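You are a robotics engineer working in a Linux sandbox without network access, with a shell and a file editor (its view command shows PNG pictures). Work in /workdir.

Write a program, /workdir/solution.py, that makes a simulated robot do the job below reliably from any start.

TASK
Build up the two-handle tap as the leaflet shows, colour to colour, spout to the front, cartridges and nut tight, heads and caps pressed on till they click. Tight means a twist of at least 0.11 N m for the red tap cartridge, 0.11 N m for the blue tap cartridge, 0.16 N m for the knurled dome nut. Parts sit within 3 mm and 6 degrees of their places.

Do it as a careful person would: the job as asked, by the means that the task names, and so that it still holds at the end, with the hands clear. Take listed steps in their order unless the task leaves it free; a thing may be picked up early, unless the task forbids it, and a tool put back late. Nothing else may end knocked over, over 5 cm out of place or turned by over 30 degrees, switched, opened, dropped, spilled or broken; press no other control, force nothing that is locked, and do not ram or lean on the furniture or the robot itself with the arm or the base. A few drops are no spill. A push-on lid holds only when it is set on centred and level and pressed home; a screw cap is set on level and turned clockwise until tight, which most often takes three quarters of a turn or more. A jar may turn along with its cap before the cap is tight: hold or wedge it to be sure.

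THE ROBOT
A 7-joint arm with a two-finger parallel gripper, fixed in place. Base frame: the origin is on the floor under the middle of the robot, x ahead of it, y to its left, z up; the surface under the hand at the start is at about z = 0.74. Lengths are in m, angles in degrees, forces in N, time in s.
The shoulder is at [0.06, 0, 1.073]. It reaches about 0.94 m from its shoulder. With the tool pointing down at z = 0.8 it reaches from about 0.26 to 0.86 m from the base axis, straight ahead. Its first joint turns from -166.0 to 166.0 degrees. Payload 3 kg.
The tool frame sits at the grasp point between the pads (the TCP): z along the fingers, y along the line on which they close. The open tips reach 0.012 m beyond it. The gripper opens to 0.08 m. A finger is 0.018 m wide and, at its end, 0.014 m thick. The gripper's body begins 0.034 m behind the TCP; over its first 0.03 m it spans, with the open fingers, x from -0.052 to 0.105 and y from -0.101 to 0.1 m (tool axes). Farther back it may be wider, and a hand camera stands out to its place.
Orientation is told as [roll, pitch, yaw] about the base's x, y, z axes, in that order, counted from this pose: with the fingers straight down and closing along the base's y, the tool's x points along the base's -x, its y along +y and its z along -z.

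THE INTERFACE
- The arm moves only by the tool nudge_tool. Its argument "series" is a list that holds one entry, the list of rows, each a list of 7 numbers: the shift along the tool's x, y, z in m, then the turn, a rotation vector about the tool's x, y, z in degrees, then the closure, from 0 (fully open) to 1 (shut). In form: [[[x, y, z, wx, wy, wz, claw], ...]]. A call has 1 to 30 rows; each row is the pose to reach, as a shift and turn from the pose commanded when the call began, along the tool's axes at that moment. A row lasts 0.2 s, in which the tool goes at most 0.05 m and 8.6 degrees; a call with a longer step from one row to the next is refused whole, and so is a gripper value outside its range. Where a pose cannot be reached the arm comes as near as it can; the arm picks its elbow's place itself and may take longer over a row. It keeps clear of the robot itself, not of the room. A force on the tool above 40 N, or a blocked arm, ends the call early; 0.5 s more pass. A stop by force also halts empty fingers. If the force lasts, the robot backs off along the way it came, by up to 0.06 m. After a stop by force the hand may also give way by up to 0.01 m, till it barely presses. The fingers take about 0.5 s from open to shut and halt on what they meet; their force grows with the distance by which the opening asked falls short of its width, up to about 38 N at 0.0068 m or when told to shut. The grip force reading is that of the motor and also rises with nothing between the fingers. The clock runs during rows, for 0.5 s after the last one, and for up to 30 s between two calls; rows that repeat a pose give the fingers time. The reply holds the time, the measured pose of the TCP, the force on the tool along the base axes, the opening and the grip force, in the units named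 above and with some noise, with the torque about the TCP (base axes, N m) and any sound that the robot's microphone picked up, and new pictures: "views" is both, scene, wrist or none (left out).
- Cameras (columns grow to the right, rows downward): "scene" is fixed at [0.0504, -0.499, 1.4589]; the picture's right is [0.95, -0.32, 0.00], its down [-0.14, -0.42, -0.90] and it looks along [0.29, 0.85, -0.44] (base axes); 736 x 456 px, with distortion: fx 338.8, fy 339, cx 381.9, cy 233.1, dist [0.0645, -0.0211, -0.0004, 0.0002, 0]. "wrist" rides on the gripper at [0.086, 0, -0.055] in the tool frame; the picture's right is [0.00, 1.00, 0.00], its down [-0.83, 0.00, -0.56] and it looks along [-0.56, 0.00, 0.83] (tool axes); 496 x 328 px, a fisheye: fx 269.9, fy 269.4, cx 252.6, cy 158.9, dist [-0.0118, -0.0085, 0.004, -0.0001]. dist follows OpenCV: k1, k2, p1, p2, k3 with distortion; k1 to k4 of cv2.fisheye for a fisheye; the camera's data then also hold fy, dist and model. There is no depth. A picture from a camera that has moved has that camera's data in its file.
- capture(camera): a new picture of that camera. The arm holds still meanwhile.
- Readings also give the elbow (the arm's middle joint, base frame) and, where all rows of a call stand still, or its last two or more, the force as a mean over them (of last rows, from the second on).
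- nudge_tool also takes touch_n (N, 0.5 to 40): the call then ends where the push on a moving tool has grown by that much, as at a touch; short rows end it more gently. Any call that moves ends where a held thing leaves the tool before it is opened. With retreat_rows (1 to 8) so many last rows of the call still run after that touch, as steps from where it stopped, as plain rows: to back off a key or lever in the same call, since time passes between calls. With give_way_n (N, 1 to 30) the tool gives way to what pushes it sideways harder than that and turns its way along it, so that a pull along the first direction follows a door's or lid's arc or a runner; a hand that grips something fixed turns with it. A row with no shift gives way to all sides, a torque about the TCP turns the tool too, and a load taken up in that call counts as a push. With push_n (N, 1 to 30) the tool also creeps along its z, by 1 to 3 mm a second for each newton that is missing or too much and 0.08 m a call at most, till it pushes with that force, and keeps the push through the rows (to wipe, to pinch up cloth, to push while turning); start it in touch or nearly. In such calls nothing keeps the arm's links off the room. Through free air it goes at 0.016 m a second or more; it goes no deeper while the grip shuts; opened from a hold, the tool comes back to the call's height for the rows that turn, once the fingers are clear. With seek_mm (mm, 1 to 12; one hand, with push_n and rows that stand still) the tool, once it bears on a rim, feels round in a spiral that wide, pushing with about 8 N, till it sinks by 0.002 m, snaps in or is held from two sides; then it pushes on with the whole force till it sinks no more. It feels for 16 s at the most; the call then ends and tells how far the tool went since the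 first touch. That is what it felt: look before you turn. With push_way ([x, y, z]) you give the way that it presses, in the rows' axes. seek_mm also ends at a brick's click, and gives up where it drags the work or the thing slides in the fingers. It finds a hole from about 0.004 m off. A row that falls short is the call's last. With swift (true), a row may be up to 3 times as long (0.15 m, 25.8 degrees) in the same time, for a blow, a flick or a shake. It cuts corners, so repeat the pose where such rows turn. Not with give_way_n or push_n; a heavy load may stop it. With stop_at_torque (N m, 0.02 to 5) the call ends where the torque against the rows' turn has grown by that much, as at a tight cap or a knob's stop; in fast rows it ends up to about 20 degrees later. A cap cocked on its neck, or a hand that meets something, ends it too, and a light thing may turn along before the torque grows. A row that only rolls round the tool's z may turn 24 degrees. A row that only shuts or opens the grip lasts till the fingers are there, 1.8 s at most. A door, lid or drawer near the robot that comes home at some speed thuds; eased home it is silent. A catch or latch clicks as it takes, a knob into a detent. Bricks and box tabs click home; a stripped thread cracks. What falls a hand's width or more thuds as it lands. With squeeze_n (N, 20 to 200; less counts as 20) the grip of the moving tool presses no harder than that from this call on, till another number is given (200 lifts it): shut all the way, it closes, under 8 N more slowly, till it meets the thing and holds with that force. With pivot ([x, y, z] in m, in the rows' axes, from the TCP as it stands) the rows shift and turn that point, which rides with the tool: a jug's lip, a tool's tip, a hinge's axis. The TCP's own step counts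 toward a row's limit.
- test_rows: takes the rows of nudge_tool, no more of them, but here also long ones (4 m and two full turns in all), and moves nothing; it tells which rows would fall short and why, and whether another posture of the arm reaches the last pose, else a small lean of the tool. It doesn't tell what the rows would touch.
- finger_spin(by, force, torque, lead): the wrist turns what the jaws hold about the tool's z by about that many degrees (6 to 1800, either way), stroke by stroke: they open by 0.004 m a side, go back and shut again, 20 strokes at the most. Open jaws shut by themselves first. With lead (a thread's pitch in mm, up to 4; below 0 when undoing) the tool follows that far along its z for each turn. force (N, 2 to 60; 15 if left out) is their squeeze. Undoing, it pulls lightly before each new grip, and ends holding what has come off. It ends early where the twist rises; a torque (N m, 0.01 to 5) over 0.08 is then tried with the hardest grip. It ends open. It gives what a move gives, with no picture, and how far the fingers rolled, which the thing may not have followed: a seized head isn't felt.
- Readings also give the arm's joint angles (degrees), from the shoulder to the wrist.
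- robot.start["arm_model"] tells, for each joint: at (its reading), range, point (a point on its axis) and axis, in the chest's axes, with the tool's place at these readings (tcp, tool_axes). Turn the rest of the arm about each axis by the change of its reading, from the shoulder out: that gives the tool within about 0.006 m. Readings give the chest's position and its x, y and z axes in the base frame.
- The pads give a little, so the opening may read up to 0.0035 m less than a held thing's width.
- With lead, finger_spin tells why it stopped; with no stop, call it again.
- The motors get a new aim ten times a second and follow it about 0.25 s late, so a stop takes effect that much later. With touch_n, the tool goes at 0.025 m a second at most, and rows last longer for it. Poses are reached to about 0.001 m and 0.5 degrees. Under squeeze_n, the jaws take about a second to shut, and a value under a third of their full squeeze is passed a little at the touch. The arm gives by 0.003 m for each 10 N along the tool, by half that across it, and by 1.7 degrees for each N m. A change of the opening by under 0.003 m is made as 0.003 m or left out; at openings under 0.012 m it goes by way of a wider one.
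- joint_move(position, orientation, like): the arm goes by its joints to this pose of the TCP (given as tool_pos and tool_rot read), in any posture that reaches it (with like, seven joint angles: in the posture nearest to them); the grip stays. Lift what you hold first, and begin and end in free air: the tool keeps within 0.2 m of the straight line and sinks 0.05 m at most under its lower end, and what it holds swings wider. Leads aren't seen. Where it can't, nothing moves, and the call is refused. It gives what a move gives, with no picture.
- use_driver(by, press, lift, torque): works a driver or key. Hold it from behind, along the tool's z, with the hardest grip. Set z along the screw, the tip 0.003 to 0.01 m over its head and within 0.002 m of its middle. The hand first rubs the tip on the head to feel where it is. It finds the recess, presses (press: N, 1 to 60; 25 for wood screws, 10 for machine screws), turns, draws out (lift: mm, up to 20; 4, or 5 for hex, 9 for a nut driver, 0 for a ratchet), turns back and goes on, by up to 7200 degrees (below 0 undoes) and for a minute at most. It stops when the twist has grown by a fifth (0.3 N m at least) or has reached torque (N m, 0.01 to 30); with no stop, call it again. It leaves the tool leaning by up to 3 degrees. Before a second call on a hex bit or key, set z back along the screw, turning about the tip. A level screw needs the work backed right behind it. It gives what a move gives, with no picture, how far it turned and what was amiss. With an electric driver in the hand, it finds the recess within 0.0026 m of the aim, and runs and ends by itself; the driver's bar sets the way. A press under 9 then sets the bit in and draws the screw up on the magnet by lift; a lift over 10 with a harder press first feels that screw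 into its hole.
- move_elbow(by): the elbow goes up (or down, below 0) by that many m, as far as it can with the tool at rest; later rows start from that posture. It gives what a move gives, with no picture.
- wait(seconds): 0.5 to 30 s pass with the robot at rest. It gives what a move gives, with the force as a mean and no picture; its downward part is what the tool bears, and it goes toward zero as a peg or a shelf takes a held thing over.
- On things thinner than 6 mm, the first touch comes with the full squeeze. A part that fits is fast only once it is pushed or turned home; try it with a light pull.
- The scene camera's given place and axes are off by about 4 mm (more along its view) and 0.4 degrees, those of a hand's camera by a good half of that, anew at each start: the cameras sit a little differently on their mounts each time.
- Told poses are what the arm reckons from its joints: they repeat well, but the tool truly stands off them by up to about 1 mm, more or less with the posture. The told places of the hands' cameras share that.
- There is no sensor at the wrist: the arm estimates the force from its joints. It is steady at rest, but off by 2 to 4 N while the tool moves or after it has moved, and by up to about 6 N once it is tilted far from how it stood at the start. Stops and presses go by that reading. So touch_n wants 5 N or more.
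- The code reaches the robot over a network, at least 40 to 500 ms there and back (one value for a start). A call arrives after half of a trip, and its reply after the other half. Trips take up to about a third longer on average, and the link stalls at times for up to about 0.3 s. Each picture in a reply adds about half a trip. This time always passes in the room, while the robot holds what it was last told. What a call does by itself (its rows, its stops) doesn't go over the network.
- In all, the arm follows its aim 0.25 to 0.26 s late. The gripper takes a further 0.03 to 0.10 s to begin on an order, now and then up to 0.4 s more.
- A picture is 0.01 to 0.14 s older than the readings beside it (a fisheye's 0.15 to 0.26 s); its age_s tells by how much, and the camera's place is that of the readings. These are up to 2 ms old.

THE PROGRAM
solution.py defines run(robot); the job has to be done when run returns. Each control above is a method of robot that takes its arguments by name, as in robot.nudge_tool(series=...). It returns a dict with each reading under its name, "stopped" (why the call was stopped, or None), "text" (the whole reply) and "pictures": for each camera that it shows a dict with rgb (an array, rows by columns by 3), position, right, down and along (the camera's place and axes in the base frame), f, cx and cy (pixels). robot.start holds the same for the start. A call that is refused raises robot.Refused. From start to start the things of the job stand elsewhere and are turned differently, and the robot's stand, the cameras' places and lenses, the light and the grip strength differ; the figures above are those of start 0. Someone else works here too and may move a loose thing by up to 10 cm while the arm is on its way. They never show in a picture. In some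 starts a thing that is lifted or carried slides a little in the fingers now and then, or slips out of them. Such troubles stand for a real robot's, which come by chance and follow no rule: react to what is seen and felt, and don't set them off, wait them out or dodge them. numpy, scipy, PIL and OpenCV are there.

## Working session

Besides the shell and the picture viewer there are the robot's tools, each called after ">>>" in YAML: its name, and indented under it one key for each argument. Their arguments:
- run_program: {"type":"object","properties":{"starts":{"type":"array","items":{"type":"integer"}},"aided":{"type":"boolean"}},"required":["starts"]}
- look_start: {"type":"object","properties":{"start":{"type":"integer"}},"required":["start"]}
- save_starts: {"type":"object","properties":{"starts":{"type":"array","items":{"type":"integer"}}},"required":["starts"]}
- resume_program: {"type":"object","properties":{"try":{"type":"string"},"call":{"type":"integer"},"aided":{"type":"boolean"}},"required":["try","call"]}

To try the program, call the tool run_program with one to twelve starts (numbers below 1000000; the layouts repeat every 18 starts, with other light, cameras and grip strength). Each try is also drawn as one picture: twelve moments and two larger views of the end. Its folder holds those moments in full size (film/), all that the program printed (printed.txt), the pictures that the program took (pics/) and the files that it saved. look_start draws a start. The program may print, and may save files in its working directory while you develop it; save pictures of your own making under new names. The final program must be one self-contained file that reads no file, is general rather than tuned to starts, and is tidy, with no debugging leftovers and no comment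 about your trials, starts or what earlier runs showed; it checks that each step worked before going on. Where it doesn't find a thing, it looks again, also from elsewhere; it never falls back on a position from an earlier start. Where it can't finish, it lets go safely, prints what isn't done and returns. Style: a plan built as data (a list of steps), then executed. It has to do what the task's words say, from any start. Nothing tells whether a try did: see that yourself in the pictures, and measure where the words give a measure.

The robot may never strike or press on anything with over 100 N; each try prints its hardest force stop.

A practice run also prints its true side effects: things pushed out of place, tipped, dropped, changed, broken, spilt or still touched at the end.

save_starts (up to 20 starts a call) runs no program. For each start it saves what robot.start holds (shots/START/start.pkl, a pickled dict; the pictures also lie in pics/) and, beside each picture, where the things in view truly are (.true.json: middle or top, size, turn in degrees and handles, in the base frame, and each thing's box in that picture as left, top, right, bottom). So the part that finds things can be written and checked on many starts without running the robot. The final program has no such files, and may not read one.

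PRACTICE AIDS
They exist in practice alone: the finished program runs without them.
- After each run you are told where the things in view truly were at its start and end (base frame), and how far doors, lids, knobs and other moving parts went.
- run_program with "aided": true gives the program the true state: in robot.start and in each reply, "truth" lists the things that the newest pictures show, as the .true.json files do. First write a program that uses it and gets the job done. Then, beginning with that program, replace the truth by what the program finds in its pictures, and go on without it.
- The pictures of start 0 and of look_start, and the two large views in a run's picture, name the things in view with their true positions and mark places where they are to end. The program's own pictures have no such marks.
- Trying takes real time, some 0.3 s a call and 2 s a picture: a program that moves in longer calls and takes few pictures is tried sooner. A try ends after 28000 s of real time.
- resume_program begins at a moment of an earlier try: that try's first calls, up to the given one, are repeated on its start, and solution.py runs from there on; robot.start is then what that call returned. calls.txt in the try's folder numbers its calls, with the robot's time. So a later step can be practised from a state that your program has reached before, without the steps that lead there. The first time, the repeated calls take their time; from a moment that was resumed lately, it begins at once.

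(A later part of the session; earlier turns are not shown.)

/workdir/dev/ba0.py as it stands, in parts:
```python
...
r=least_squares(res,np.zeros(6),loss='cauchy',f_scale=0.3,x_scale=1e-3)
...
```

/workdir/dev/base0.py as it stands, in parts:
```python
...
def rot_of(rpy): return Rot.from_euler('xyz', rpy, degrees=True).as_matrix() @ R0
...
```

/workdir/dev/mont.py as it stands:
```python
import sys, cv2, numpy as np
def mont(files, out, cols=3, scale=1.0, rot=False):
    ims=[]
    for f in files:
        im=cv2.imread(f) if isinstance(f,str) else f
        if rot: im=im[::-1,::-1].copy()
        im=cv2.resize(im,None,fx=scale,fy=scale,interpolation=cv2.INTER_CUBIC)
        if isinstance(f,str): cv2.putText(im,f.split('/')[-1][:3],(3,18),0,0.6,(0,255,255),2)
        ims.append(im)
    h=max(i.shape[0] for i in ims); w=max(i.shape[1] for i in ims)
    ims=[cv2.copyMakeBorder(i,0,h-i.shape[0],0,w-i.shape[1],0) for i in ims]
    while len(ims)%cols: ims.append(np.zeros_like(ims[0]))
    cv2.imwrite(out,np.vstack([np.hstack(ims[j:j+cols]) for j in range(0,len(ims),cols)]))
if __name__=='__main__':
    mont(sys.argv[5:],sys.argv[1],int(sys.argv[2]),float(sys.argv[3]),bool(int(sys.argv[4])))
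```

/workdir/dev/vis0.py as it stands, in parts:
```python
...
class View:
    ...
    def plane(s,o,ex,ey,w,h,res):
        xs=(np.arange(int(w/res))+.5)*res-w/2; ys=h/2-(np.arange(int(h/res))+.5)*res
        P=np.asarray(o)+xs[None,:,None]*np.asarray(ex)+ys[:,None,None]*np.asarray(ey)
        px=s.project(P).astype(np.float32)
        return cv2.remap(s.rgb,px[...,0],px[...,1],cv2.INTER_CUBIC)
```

```bash
cd /workdir; python3 dev/ba0.py runs/006_start8/log.pkl 2>&1 | tail -3; python3 - <<'EOF'
import pickle,sys,cv2
sys.path.insert(0,'dev')
from mont import mont
L=pickle.load(open('runs/006_start8/log.pkl','rb'))
ims=[r['pictures']['scene']['rgb'][:,:,::-1][0:330,330:736] for n,r in L if n=='scene']
import numpy as np
ims+= [cv2.imread('shots/2/pics/000_scene.png')[0:330,60:466]]
mont(ims,'dev/m.png',3,1.5)
ims=[r['pictures']['wrist']['rgb'][:,:,::-1] for n,r in L if n=='claw']
mont(ims,'dev/m2.png',2,1.6)
pickle.dump([l for l in L if l[0]=='tap'],open('dev/tap8.pkl','wb'))
EOF
python3 dev/ba0.py dev/tap8.pkl
```

```text
    V=[View(r['pictures']['wrist']) for n,r in L]
            ~~~~~~~~~~~~~^^^^^^^^^
KeyError: 'wrist'
104 11707
0.3076348654471846
[1.16544524 0.34421562 5.84021876] [-0.150927   -0.28016933  0.27519321] 0.19360923910549788
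[0.0494155  0.04286612 0.10721662 0.11868546 0.19109683 0.26316262]
```

View /workdir/dev/m.png

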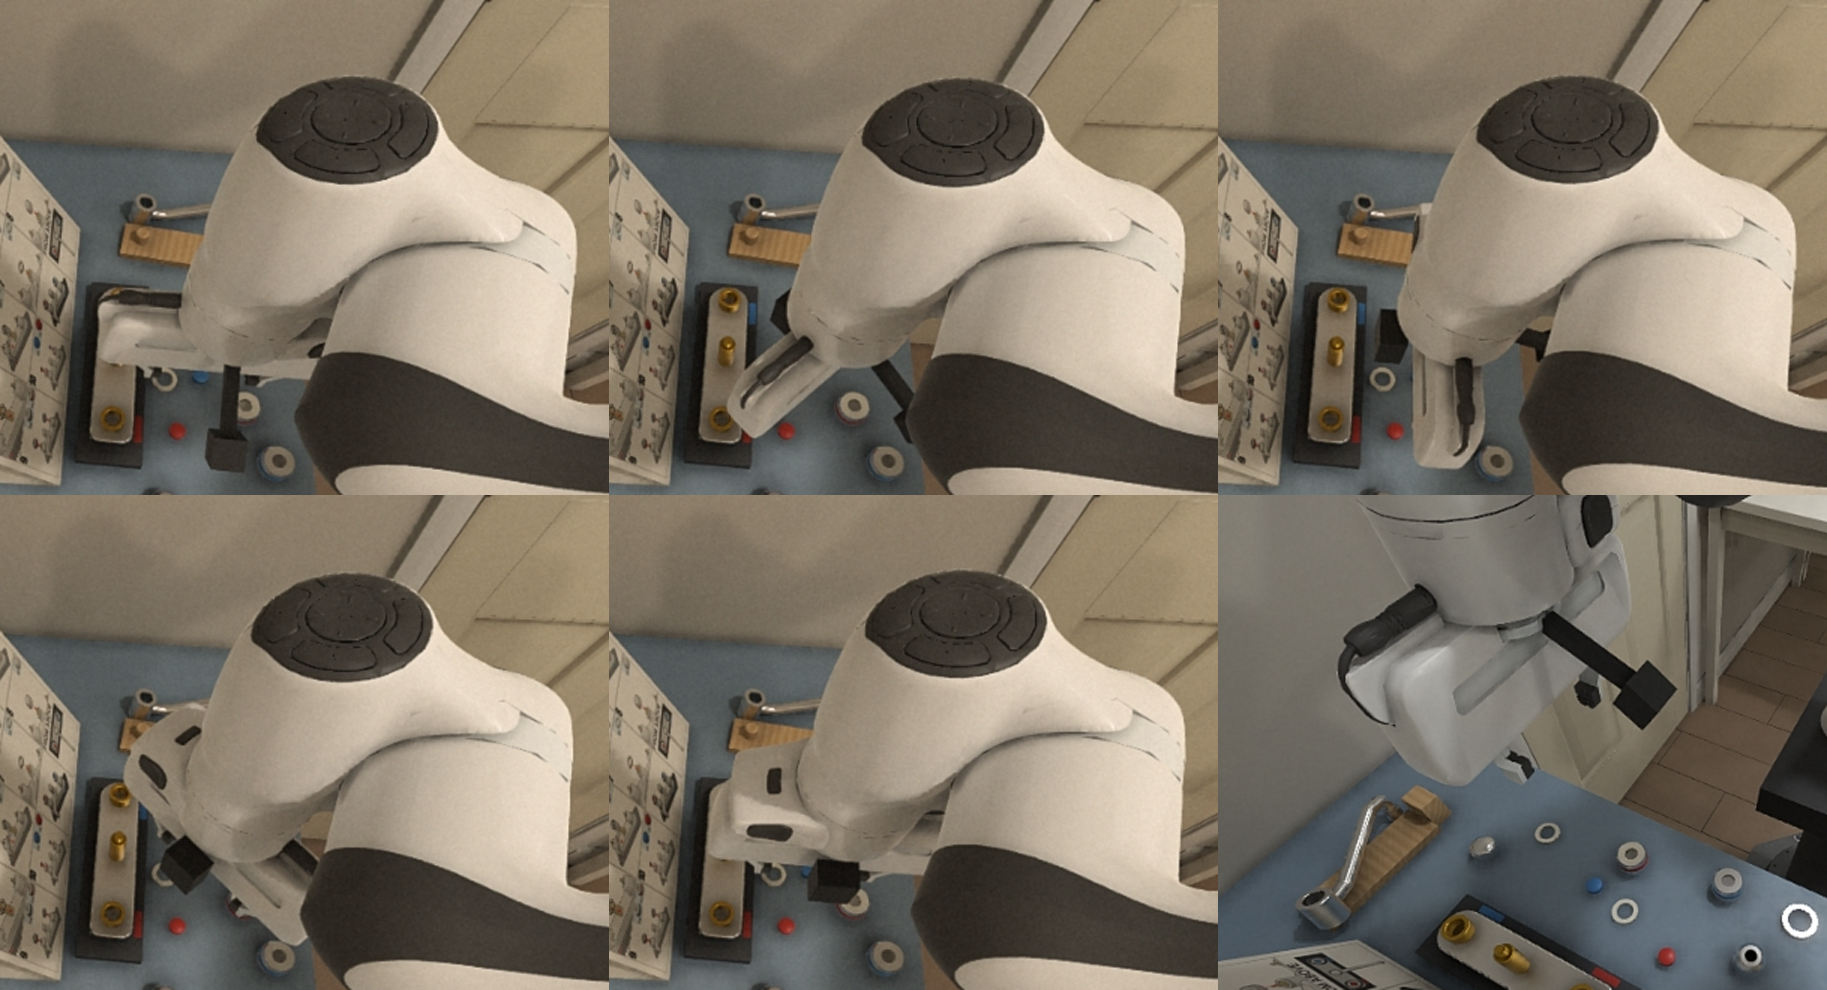

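View /workdir/dev/m2.png

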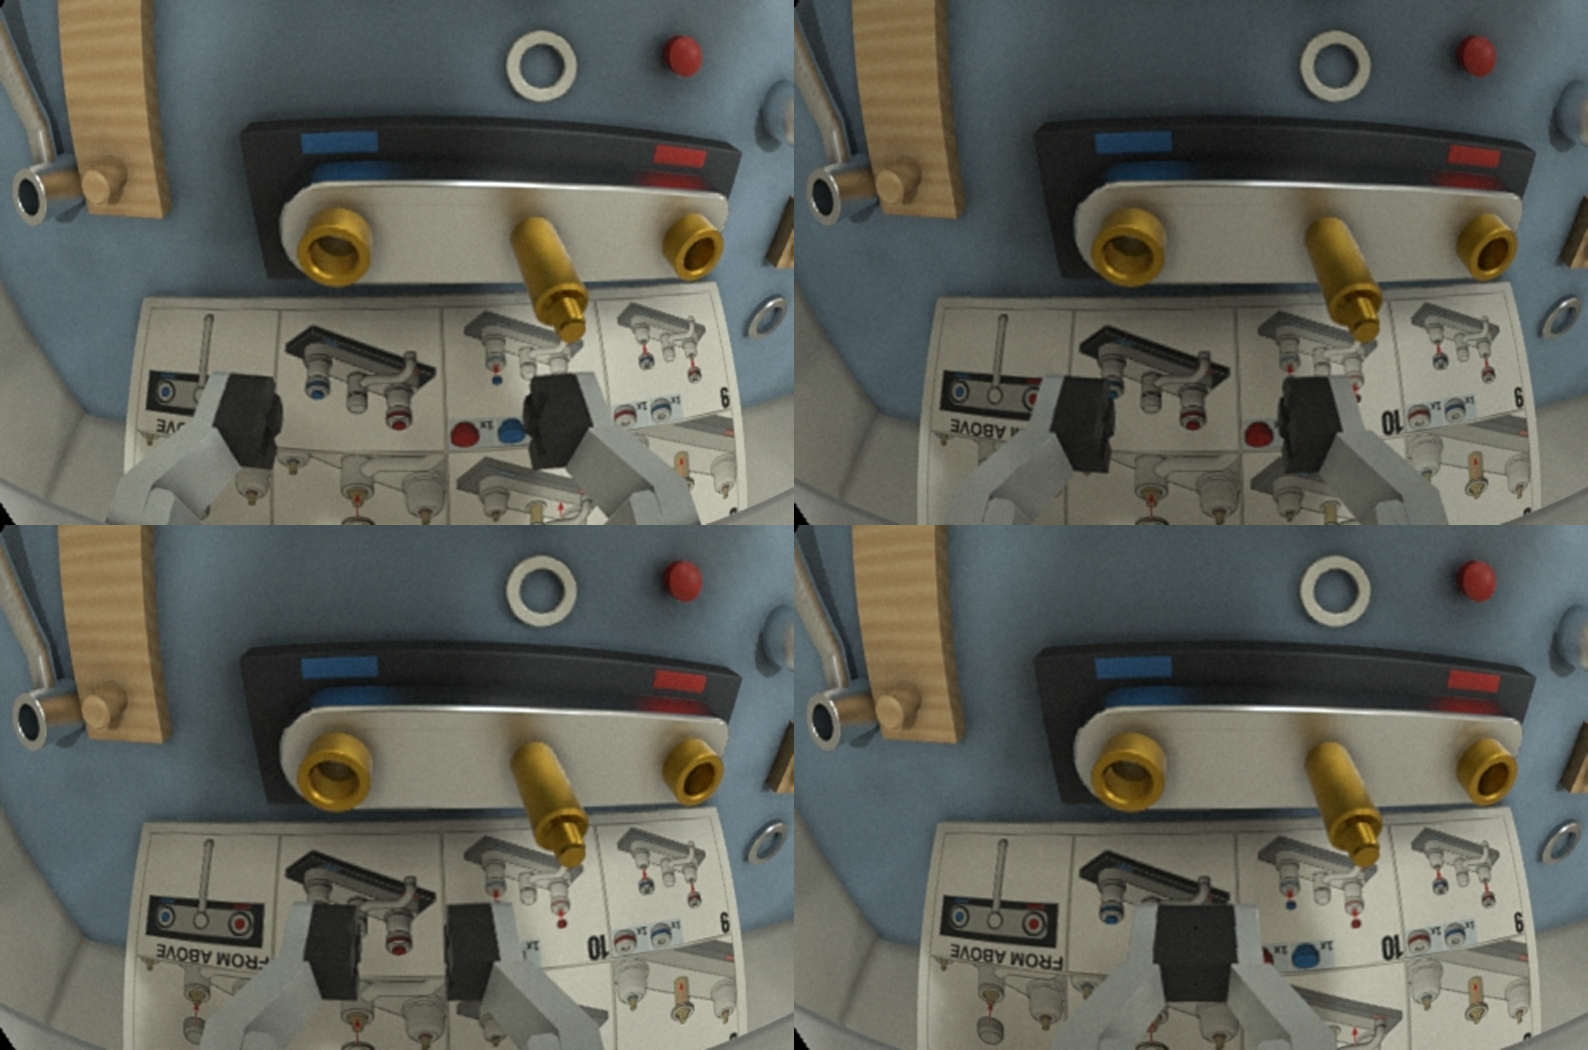

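```bash
cd /workdir; cp dev/corr.npy dev/corr8.npy; cat > dev/grid.py <<'EOF'
import sys; sys.path.insert(0,'dev')
from vis0 import *
def gridded(v,o,ex,ey,w,h,res,step=0.01,gain=1.5):
    im=np.clip(v.plane(o,ex,ey,w,h,res)[:,:,::-1].astype(float)*gain,0,255).astype(np.uint8).copy()
    ov=im.copy()
    for k in range(-50,51):
        x=int(round((k*step+w/2)/res-.5)); y=int(round((h/2-k*step)/res-.5))
        if 0<=x<im.shape[1]: cv2.line(ov,(x,0),(x,im.shape[0]),(0,255,0) if k else (255,0,255)); cv2.putText(im,str(round(k*step*1000)),(x+2,10),0,0.35,(255,255,255));cv2.putText(ov,str(round(k*step*1000)),(x+2,10),0,0.35,(255,255,255))
        if 0<=y<im.shape[0]: cv2.line(ov,(0,y),(im.shape[1],y),(0,255,0) if k else (255,0,255)); cv2.putText(im,str(round(k*step*1000)),(2,y-2),0,0.35,(255,255,255));cv2.putText(ov,str(round(k*step*1000)),(2,y-2),0,0.35,(255,255,255))
    return cv2.addWeighted(im,0.75,ov,0.25,0)
EOF
python3 - <<'EOF'
import sys; sys.path.insert(0,'dev')
from grid import *
corr=np.load('dev/corr8.npy')
V=[View(r['pictures']['wrist'],corr) for n,r in pickle.load(open('dev/tap8.pkl','rb'))]
W=[View(r['pictures']['wrist'],corr) for n,r in pickle.load(open('runs/005_start8/log.pkl','rb'))]
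a=gridded(V[8],[0.37,0.63,0.754],[1,0,0],[0,1,0],0.34,0.14,0.00022)
b=gridded(W[1],[0.37,0.632,0.80],[1,0,0],[0,0,1],0.34,0.14,0.00022)
cv2.imwrite('dev/m.png',np.vstack([a,b]))
EOF
```

```text
(no output)
```

View /workdir/dev/m.png

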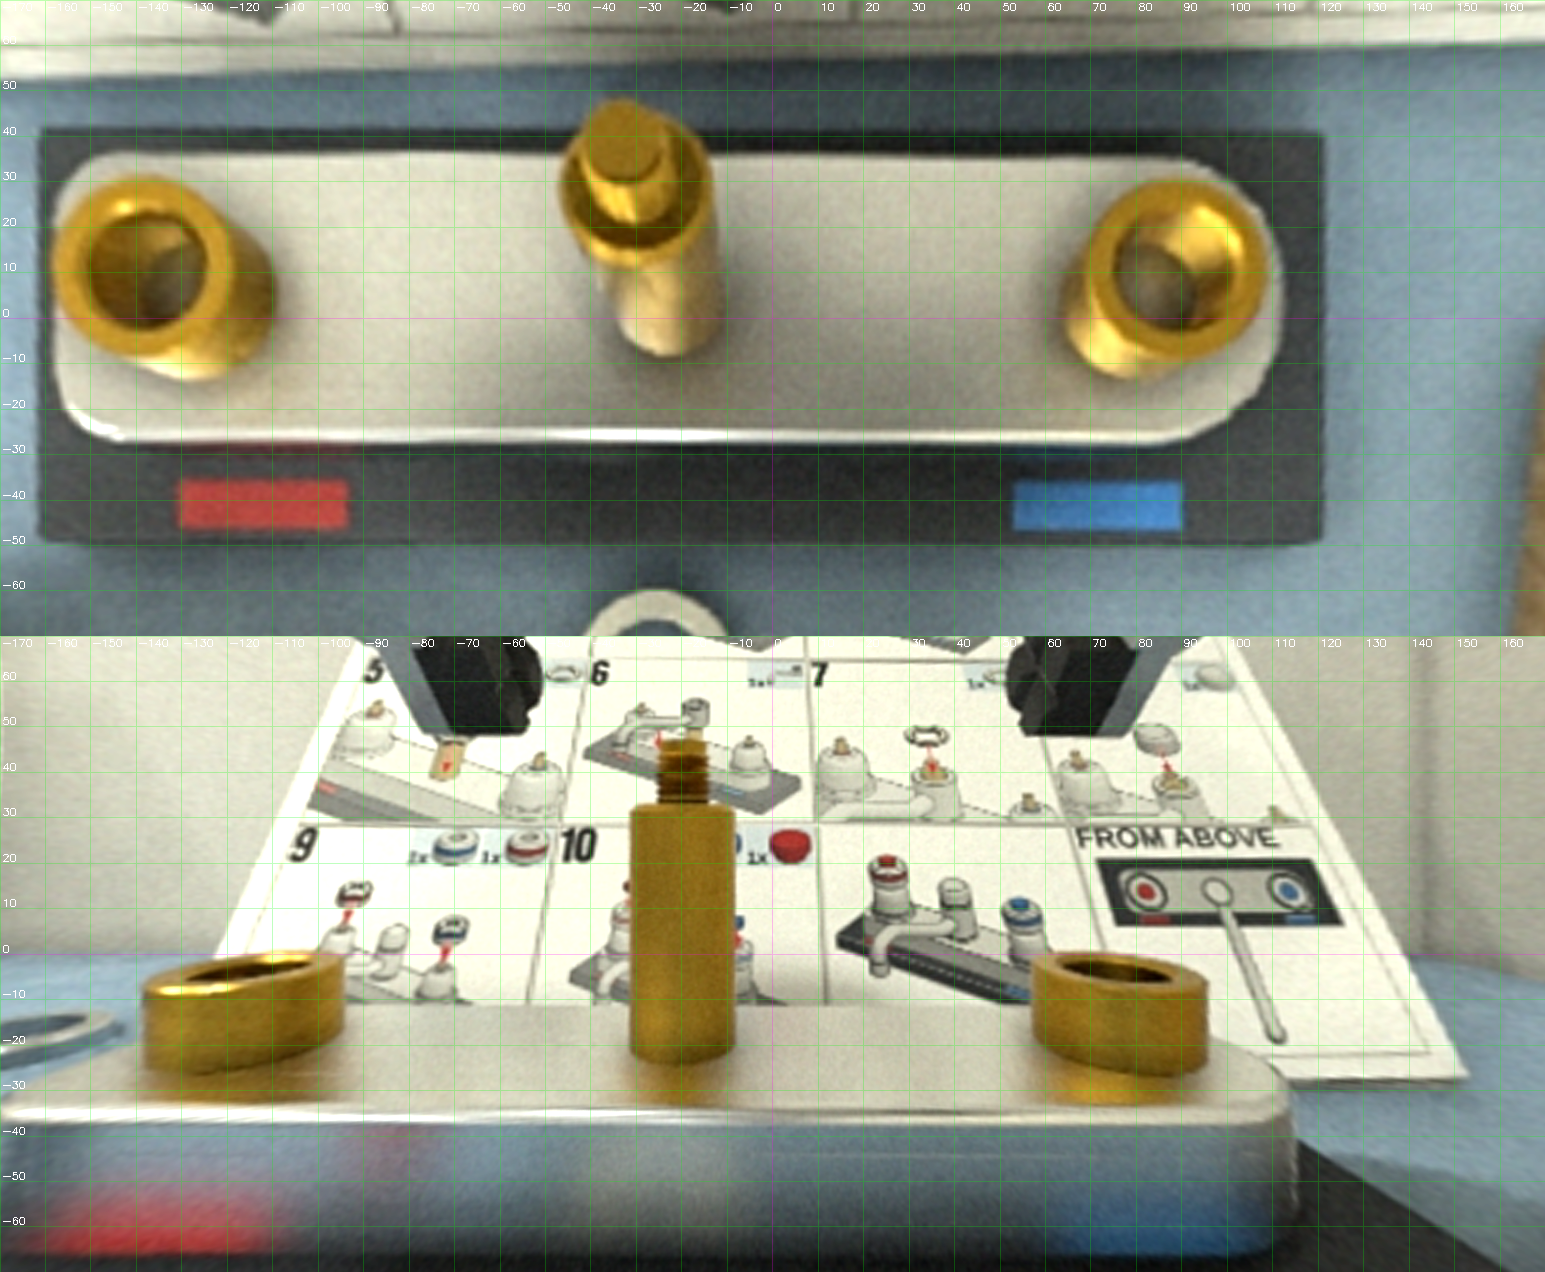

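```bash
cd /workdir; mkdir -p src; cat > src/10_head.py <<'EOF'
"""Builds up the two-handle tap as its leaflet shows.

The robot finds the tap, calibrates its hand camera on it, maps the loose parts and then works
through PLAN. Lengths are in m and angles in degrees; the shapes of the parts are given in mm.
"""
import itertools

import cv2
import numpy as np
from scipy.spatial.transform import Rotation

MM = 0.001
X, Y, Z = np.eye(3)


def unit(v):
    v = np.asarray(v, float)
    return v / (np.linalg.norm(v, axis=-1, keepdims=True) + 1e-12)


def turn(axis, degrees):
    return Rotation.from_rotvec(unit(axis) * degrees, degrees=True).as_matrix()


def twist(vector):
    """Rotation matrix of a rotation vector in radians."""
    return cv2.Rodrigues(np.asarray(vector, float))[0]


def angle_between(a, b):
    return np.degrees(np.arccos(np.clip(np.dot(unit(a), unit(b)), -1, 1)))


def swing(a, b):
    """The shortest rotation that takes direction a to direction b."""
    axis = np.cross(a, b)
    if np.linalg.norm(axis) < 1e-9:
        axis = np.cross(a, X if abs(unit(a)[0]) < 0.9 else Y)
    return turn(axis, angle_between(a, b))


def heading(v):
    return np.degrees(np.arctan2(v[1], v[0]))


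def wrap(degrees):
    return (degrees + 180) % 360 - 180


class Pose:
    """A place p and axes R."""

    def __init__(self, p=(0, 0, 0), R=np.eye(3)):
        self.p, self.R = np.array(p, float), np.array(R, float)

    def __matmul__(self, other):
        return Pose(self.at(other.p), self.R @ other.R)

    def at(self, points):
        return np.asarray(points) @ self.R.T + self.p

    def local(self, points):
        return (np.asarray(points) - self.p) @ self.R

    def inverse(self):
        return Pose(-self.p @ self.R, self.R.T)

    def shifted(self, by):
        return Pose(self.p + by, self.R)

    def raised(self, by):
        return self.shifted(Z * by)

    def turned(self, R, about=None):
        about = self.p if about is None else about
        return Pose(about + R @ (self.p - about), R @ self.R)

    @property
    def axis(self):
        return self.R[:, 2]

EOF
cat > dev/findtap0.py <<'EOF'
import sys; sys.path.insert(0,'dev')
exec(open('src/10_head.py').read())
import pickle
def ramp(x,a,b): return np.clip((x-a)/(b-a),0,1)
class Cam:
    def __init__(s,pic):
        s.rgb=pic['rgb']; s.pose=Pose(pic['position'],np.array([pic['right'],pic['down'],pic['along']]).T)
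        s.f=np.array([pic['f'],pic['fy']]); s.c=np.array([pic['cx'],pic['cy']]); s.k=pic['dist']; s.fish=pic['model']=='fisheye'
    def project(s,P):
        q=s.pose.local(P); k=s.k
        r=np.hypot(q[...,0],q[...,1])+1e-12
        if s.fish:
            t=np.arctan2(r,q[...,2]); t2=t*t; d=t*(1+t2*(k[0]+t2*(k[1]+t2*(k[2]+t2*k[3]))))
        else:
            t=np.minimum(r/np.maximum(q[...,2],1e-6),1.6); t2=t*t; d=t*(1+t2*(k[0]+t2*k[1]))
        return q[...,:2]*(d/r)[...,None]*s.f+s.c
for i in range(18):
    st=pickle.load(open(f'shots/{i}/start.pkl','rb'))
    out=[]
    for c in ('scene','wrist'):
        rgb=st['pictures'][c]['rgb']
        hsv=cv2.cvtColor(cv2.GaussianBlur(rgb,(0,0),0.7).astype(np.float32)/255,cv2.COLOR_RGB2HSV)
        h,s,v=hsv.transpose(2,0,1)
        gold=ramp(s,0.55,0.72)*ramp(abs(h-42),14,8)*ramp(v,0.08,0.16)
        red=ramp(s,0.4,0.6)*ramp(abs(wrap(h-0)),22,14)*ramp(v,0.08,0.16)
        blue=ramp(s,0.42,0.58)*ramp(abs(h-208),22,14)*ramp(v,0.08,0.16)
        out.append(cv2.resize((np.dstack([blue,gold,red])*255*0.8+rgb[:,:,::-1]*0.2).astype(np.uint8),(496,328)))
    cv2.imwrite(f'/tmp/c{i}.png',np.hstack(out))
from mont import mont
mont([f'/tmp/c{i}.png' for i in range(18)],'dev/m.png',3,0.62)
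EOF
python3 dev/findtap0.py
```

```text
(no output)
```

View /workdir/dev/m.png

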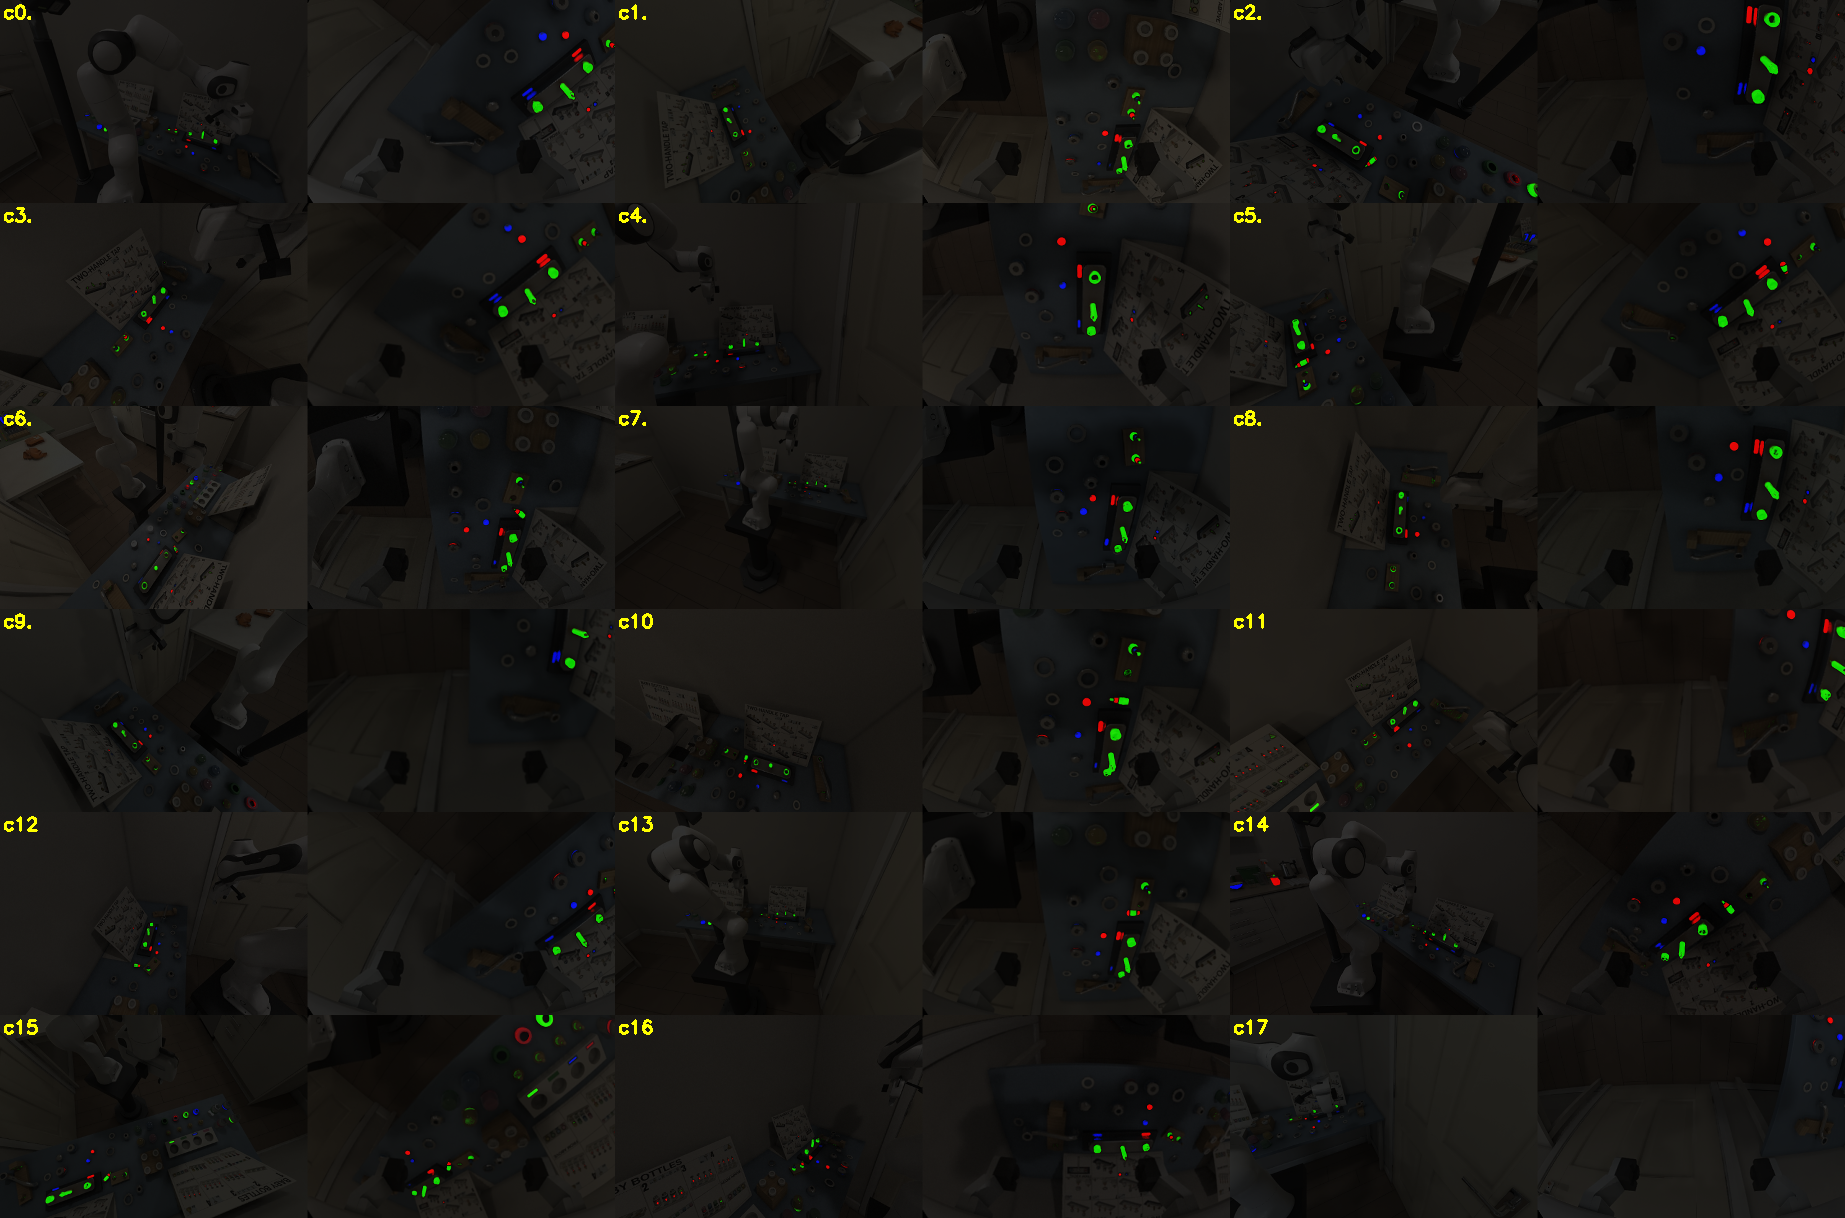

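```bash
cd /workdir; python3 - <<'EOF'
import sys; sys.path.insert(0,'dev')
from grid import *
from base0 import rot_of
corr=np.load('dev/corr8.npy')
L=[r for n,r in pickle.load(open('runs/006_start8/log.pkl','rb')) if n in('claw','late','quick')]
ims=[]
for r in (L[1],L[3],L[5]):
    v=View(r['pictures']['wrist'],corr); R=rot_of(r['tool_rot']); p=np.array(r['tool_pos'])
    print(R.T@(v.c0-p), (R.T@v.A0).round(4).tolist())
    ims.append(gridded(v,p+R@[0.009,0,-0.01],R[:,1],-R[:,2],0.16,0.06,0.00012,0.005,2.0))
cv2.imwrite('dev/m.png',np.vstack(ims))
a,b=[cv2.cvtColor(r['pictures']['wrist']['rgb'],cv2.COLOR_RGB2GRAY).astype(np.float32)[20:200,100:400] for r in L[:2]]
print(cv2.phaseCorrelate(a,b), L[0]['pictures']['wrist']['position'], L[1]['pictures']['wrist']['position'])
EOF
```

```text
[ 8.50000000e-02  9.30260019e-05 -5.32999188e-02] [[0.0011, -0.8264, -0.5631], [1.0, 0.0007, 0.001], [-0.0004, -0.5631, 0.8264]]
[ 8.51000000e-02  9.30260019e-05 -5.32999188e-02] [[0.0011, -0.8264, -0.5631], [1.0, 0.0007, 0.001], [-0.0004, -0.5631, 0.8264]]
[ 8.50000000e-02  9.30260019e-05 -5.32999188e-02] [[0.0011, -0.8264, -0.5631], [1.0, 0.0007, 0.001], [-0.0004, -0.5631, 0.8264]]
((1.3836231625285222, 0.8191878755036868), 0.9523051554361979) [0.4111 0.518  0.9539] [0.4106 0.5182 0.9536]
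```

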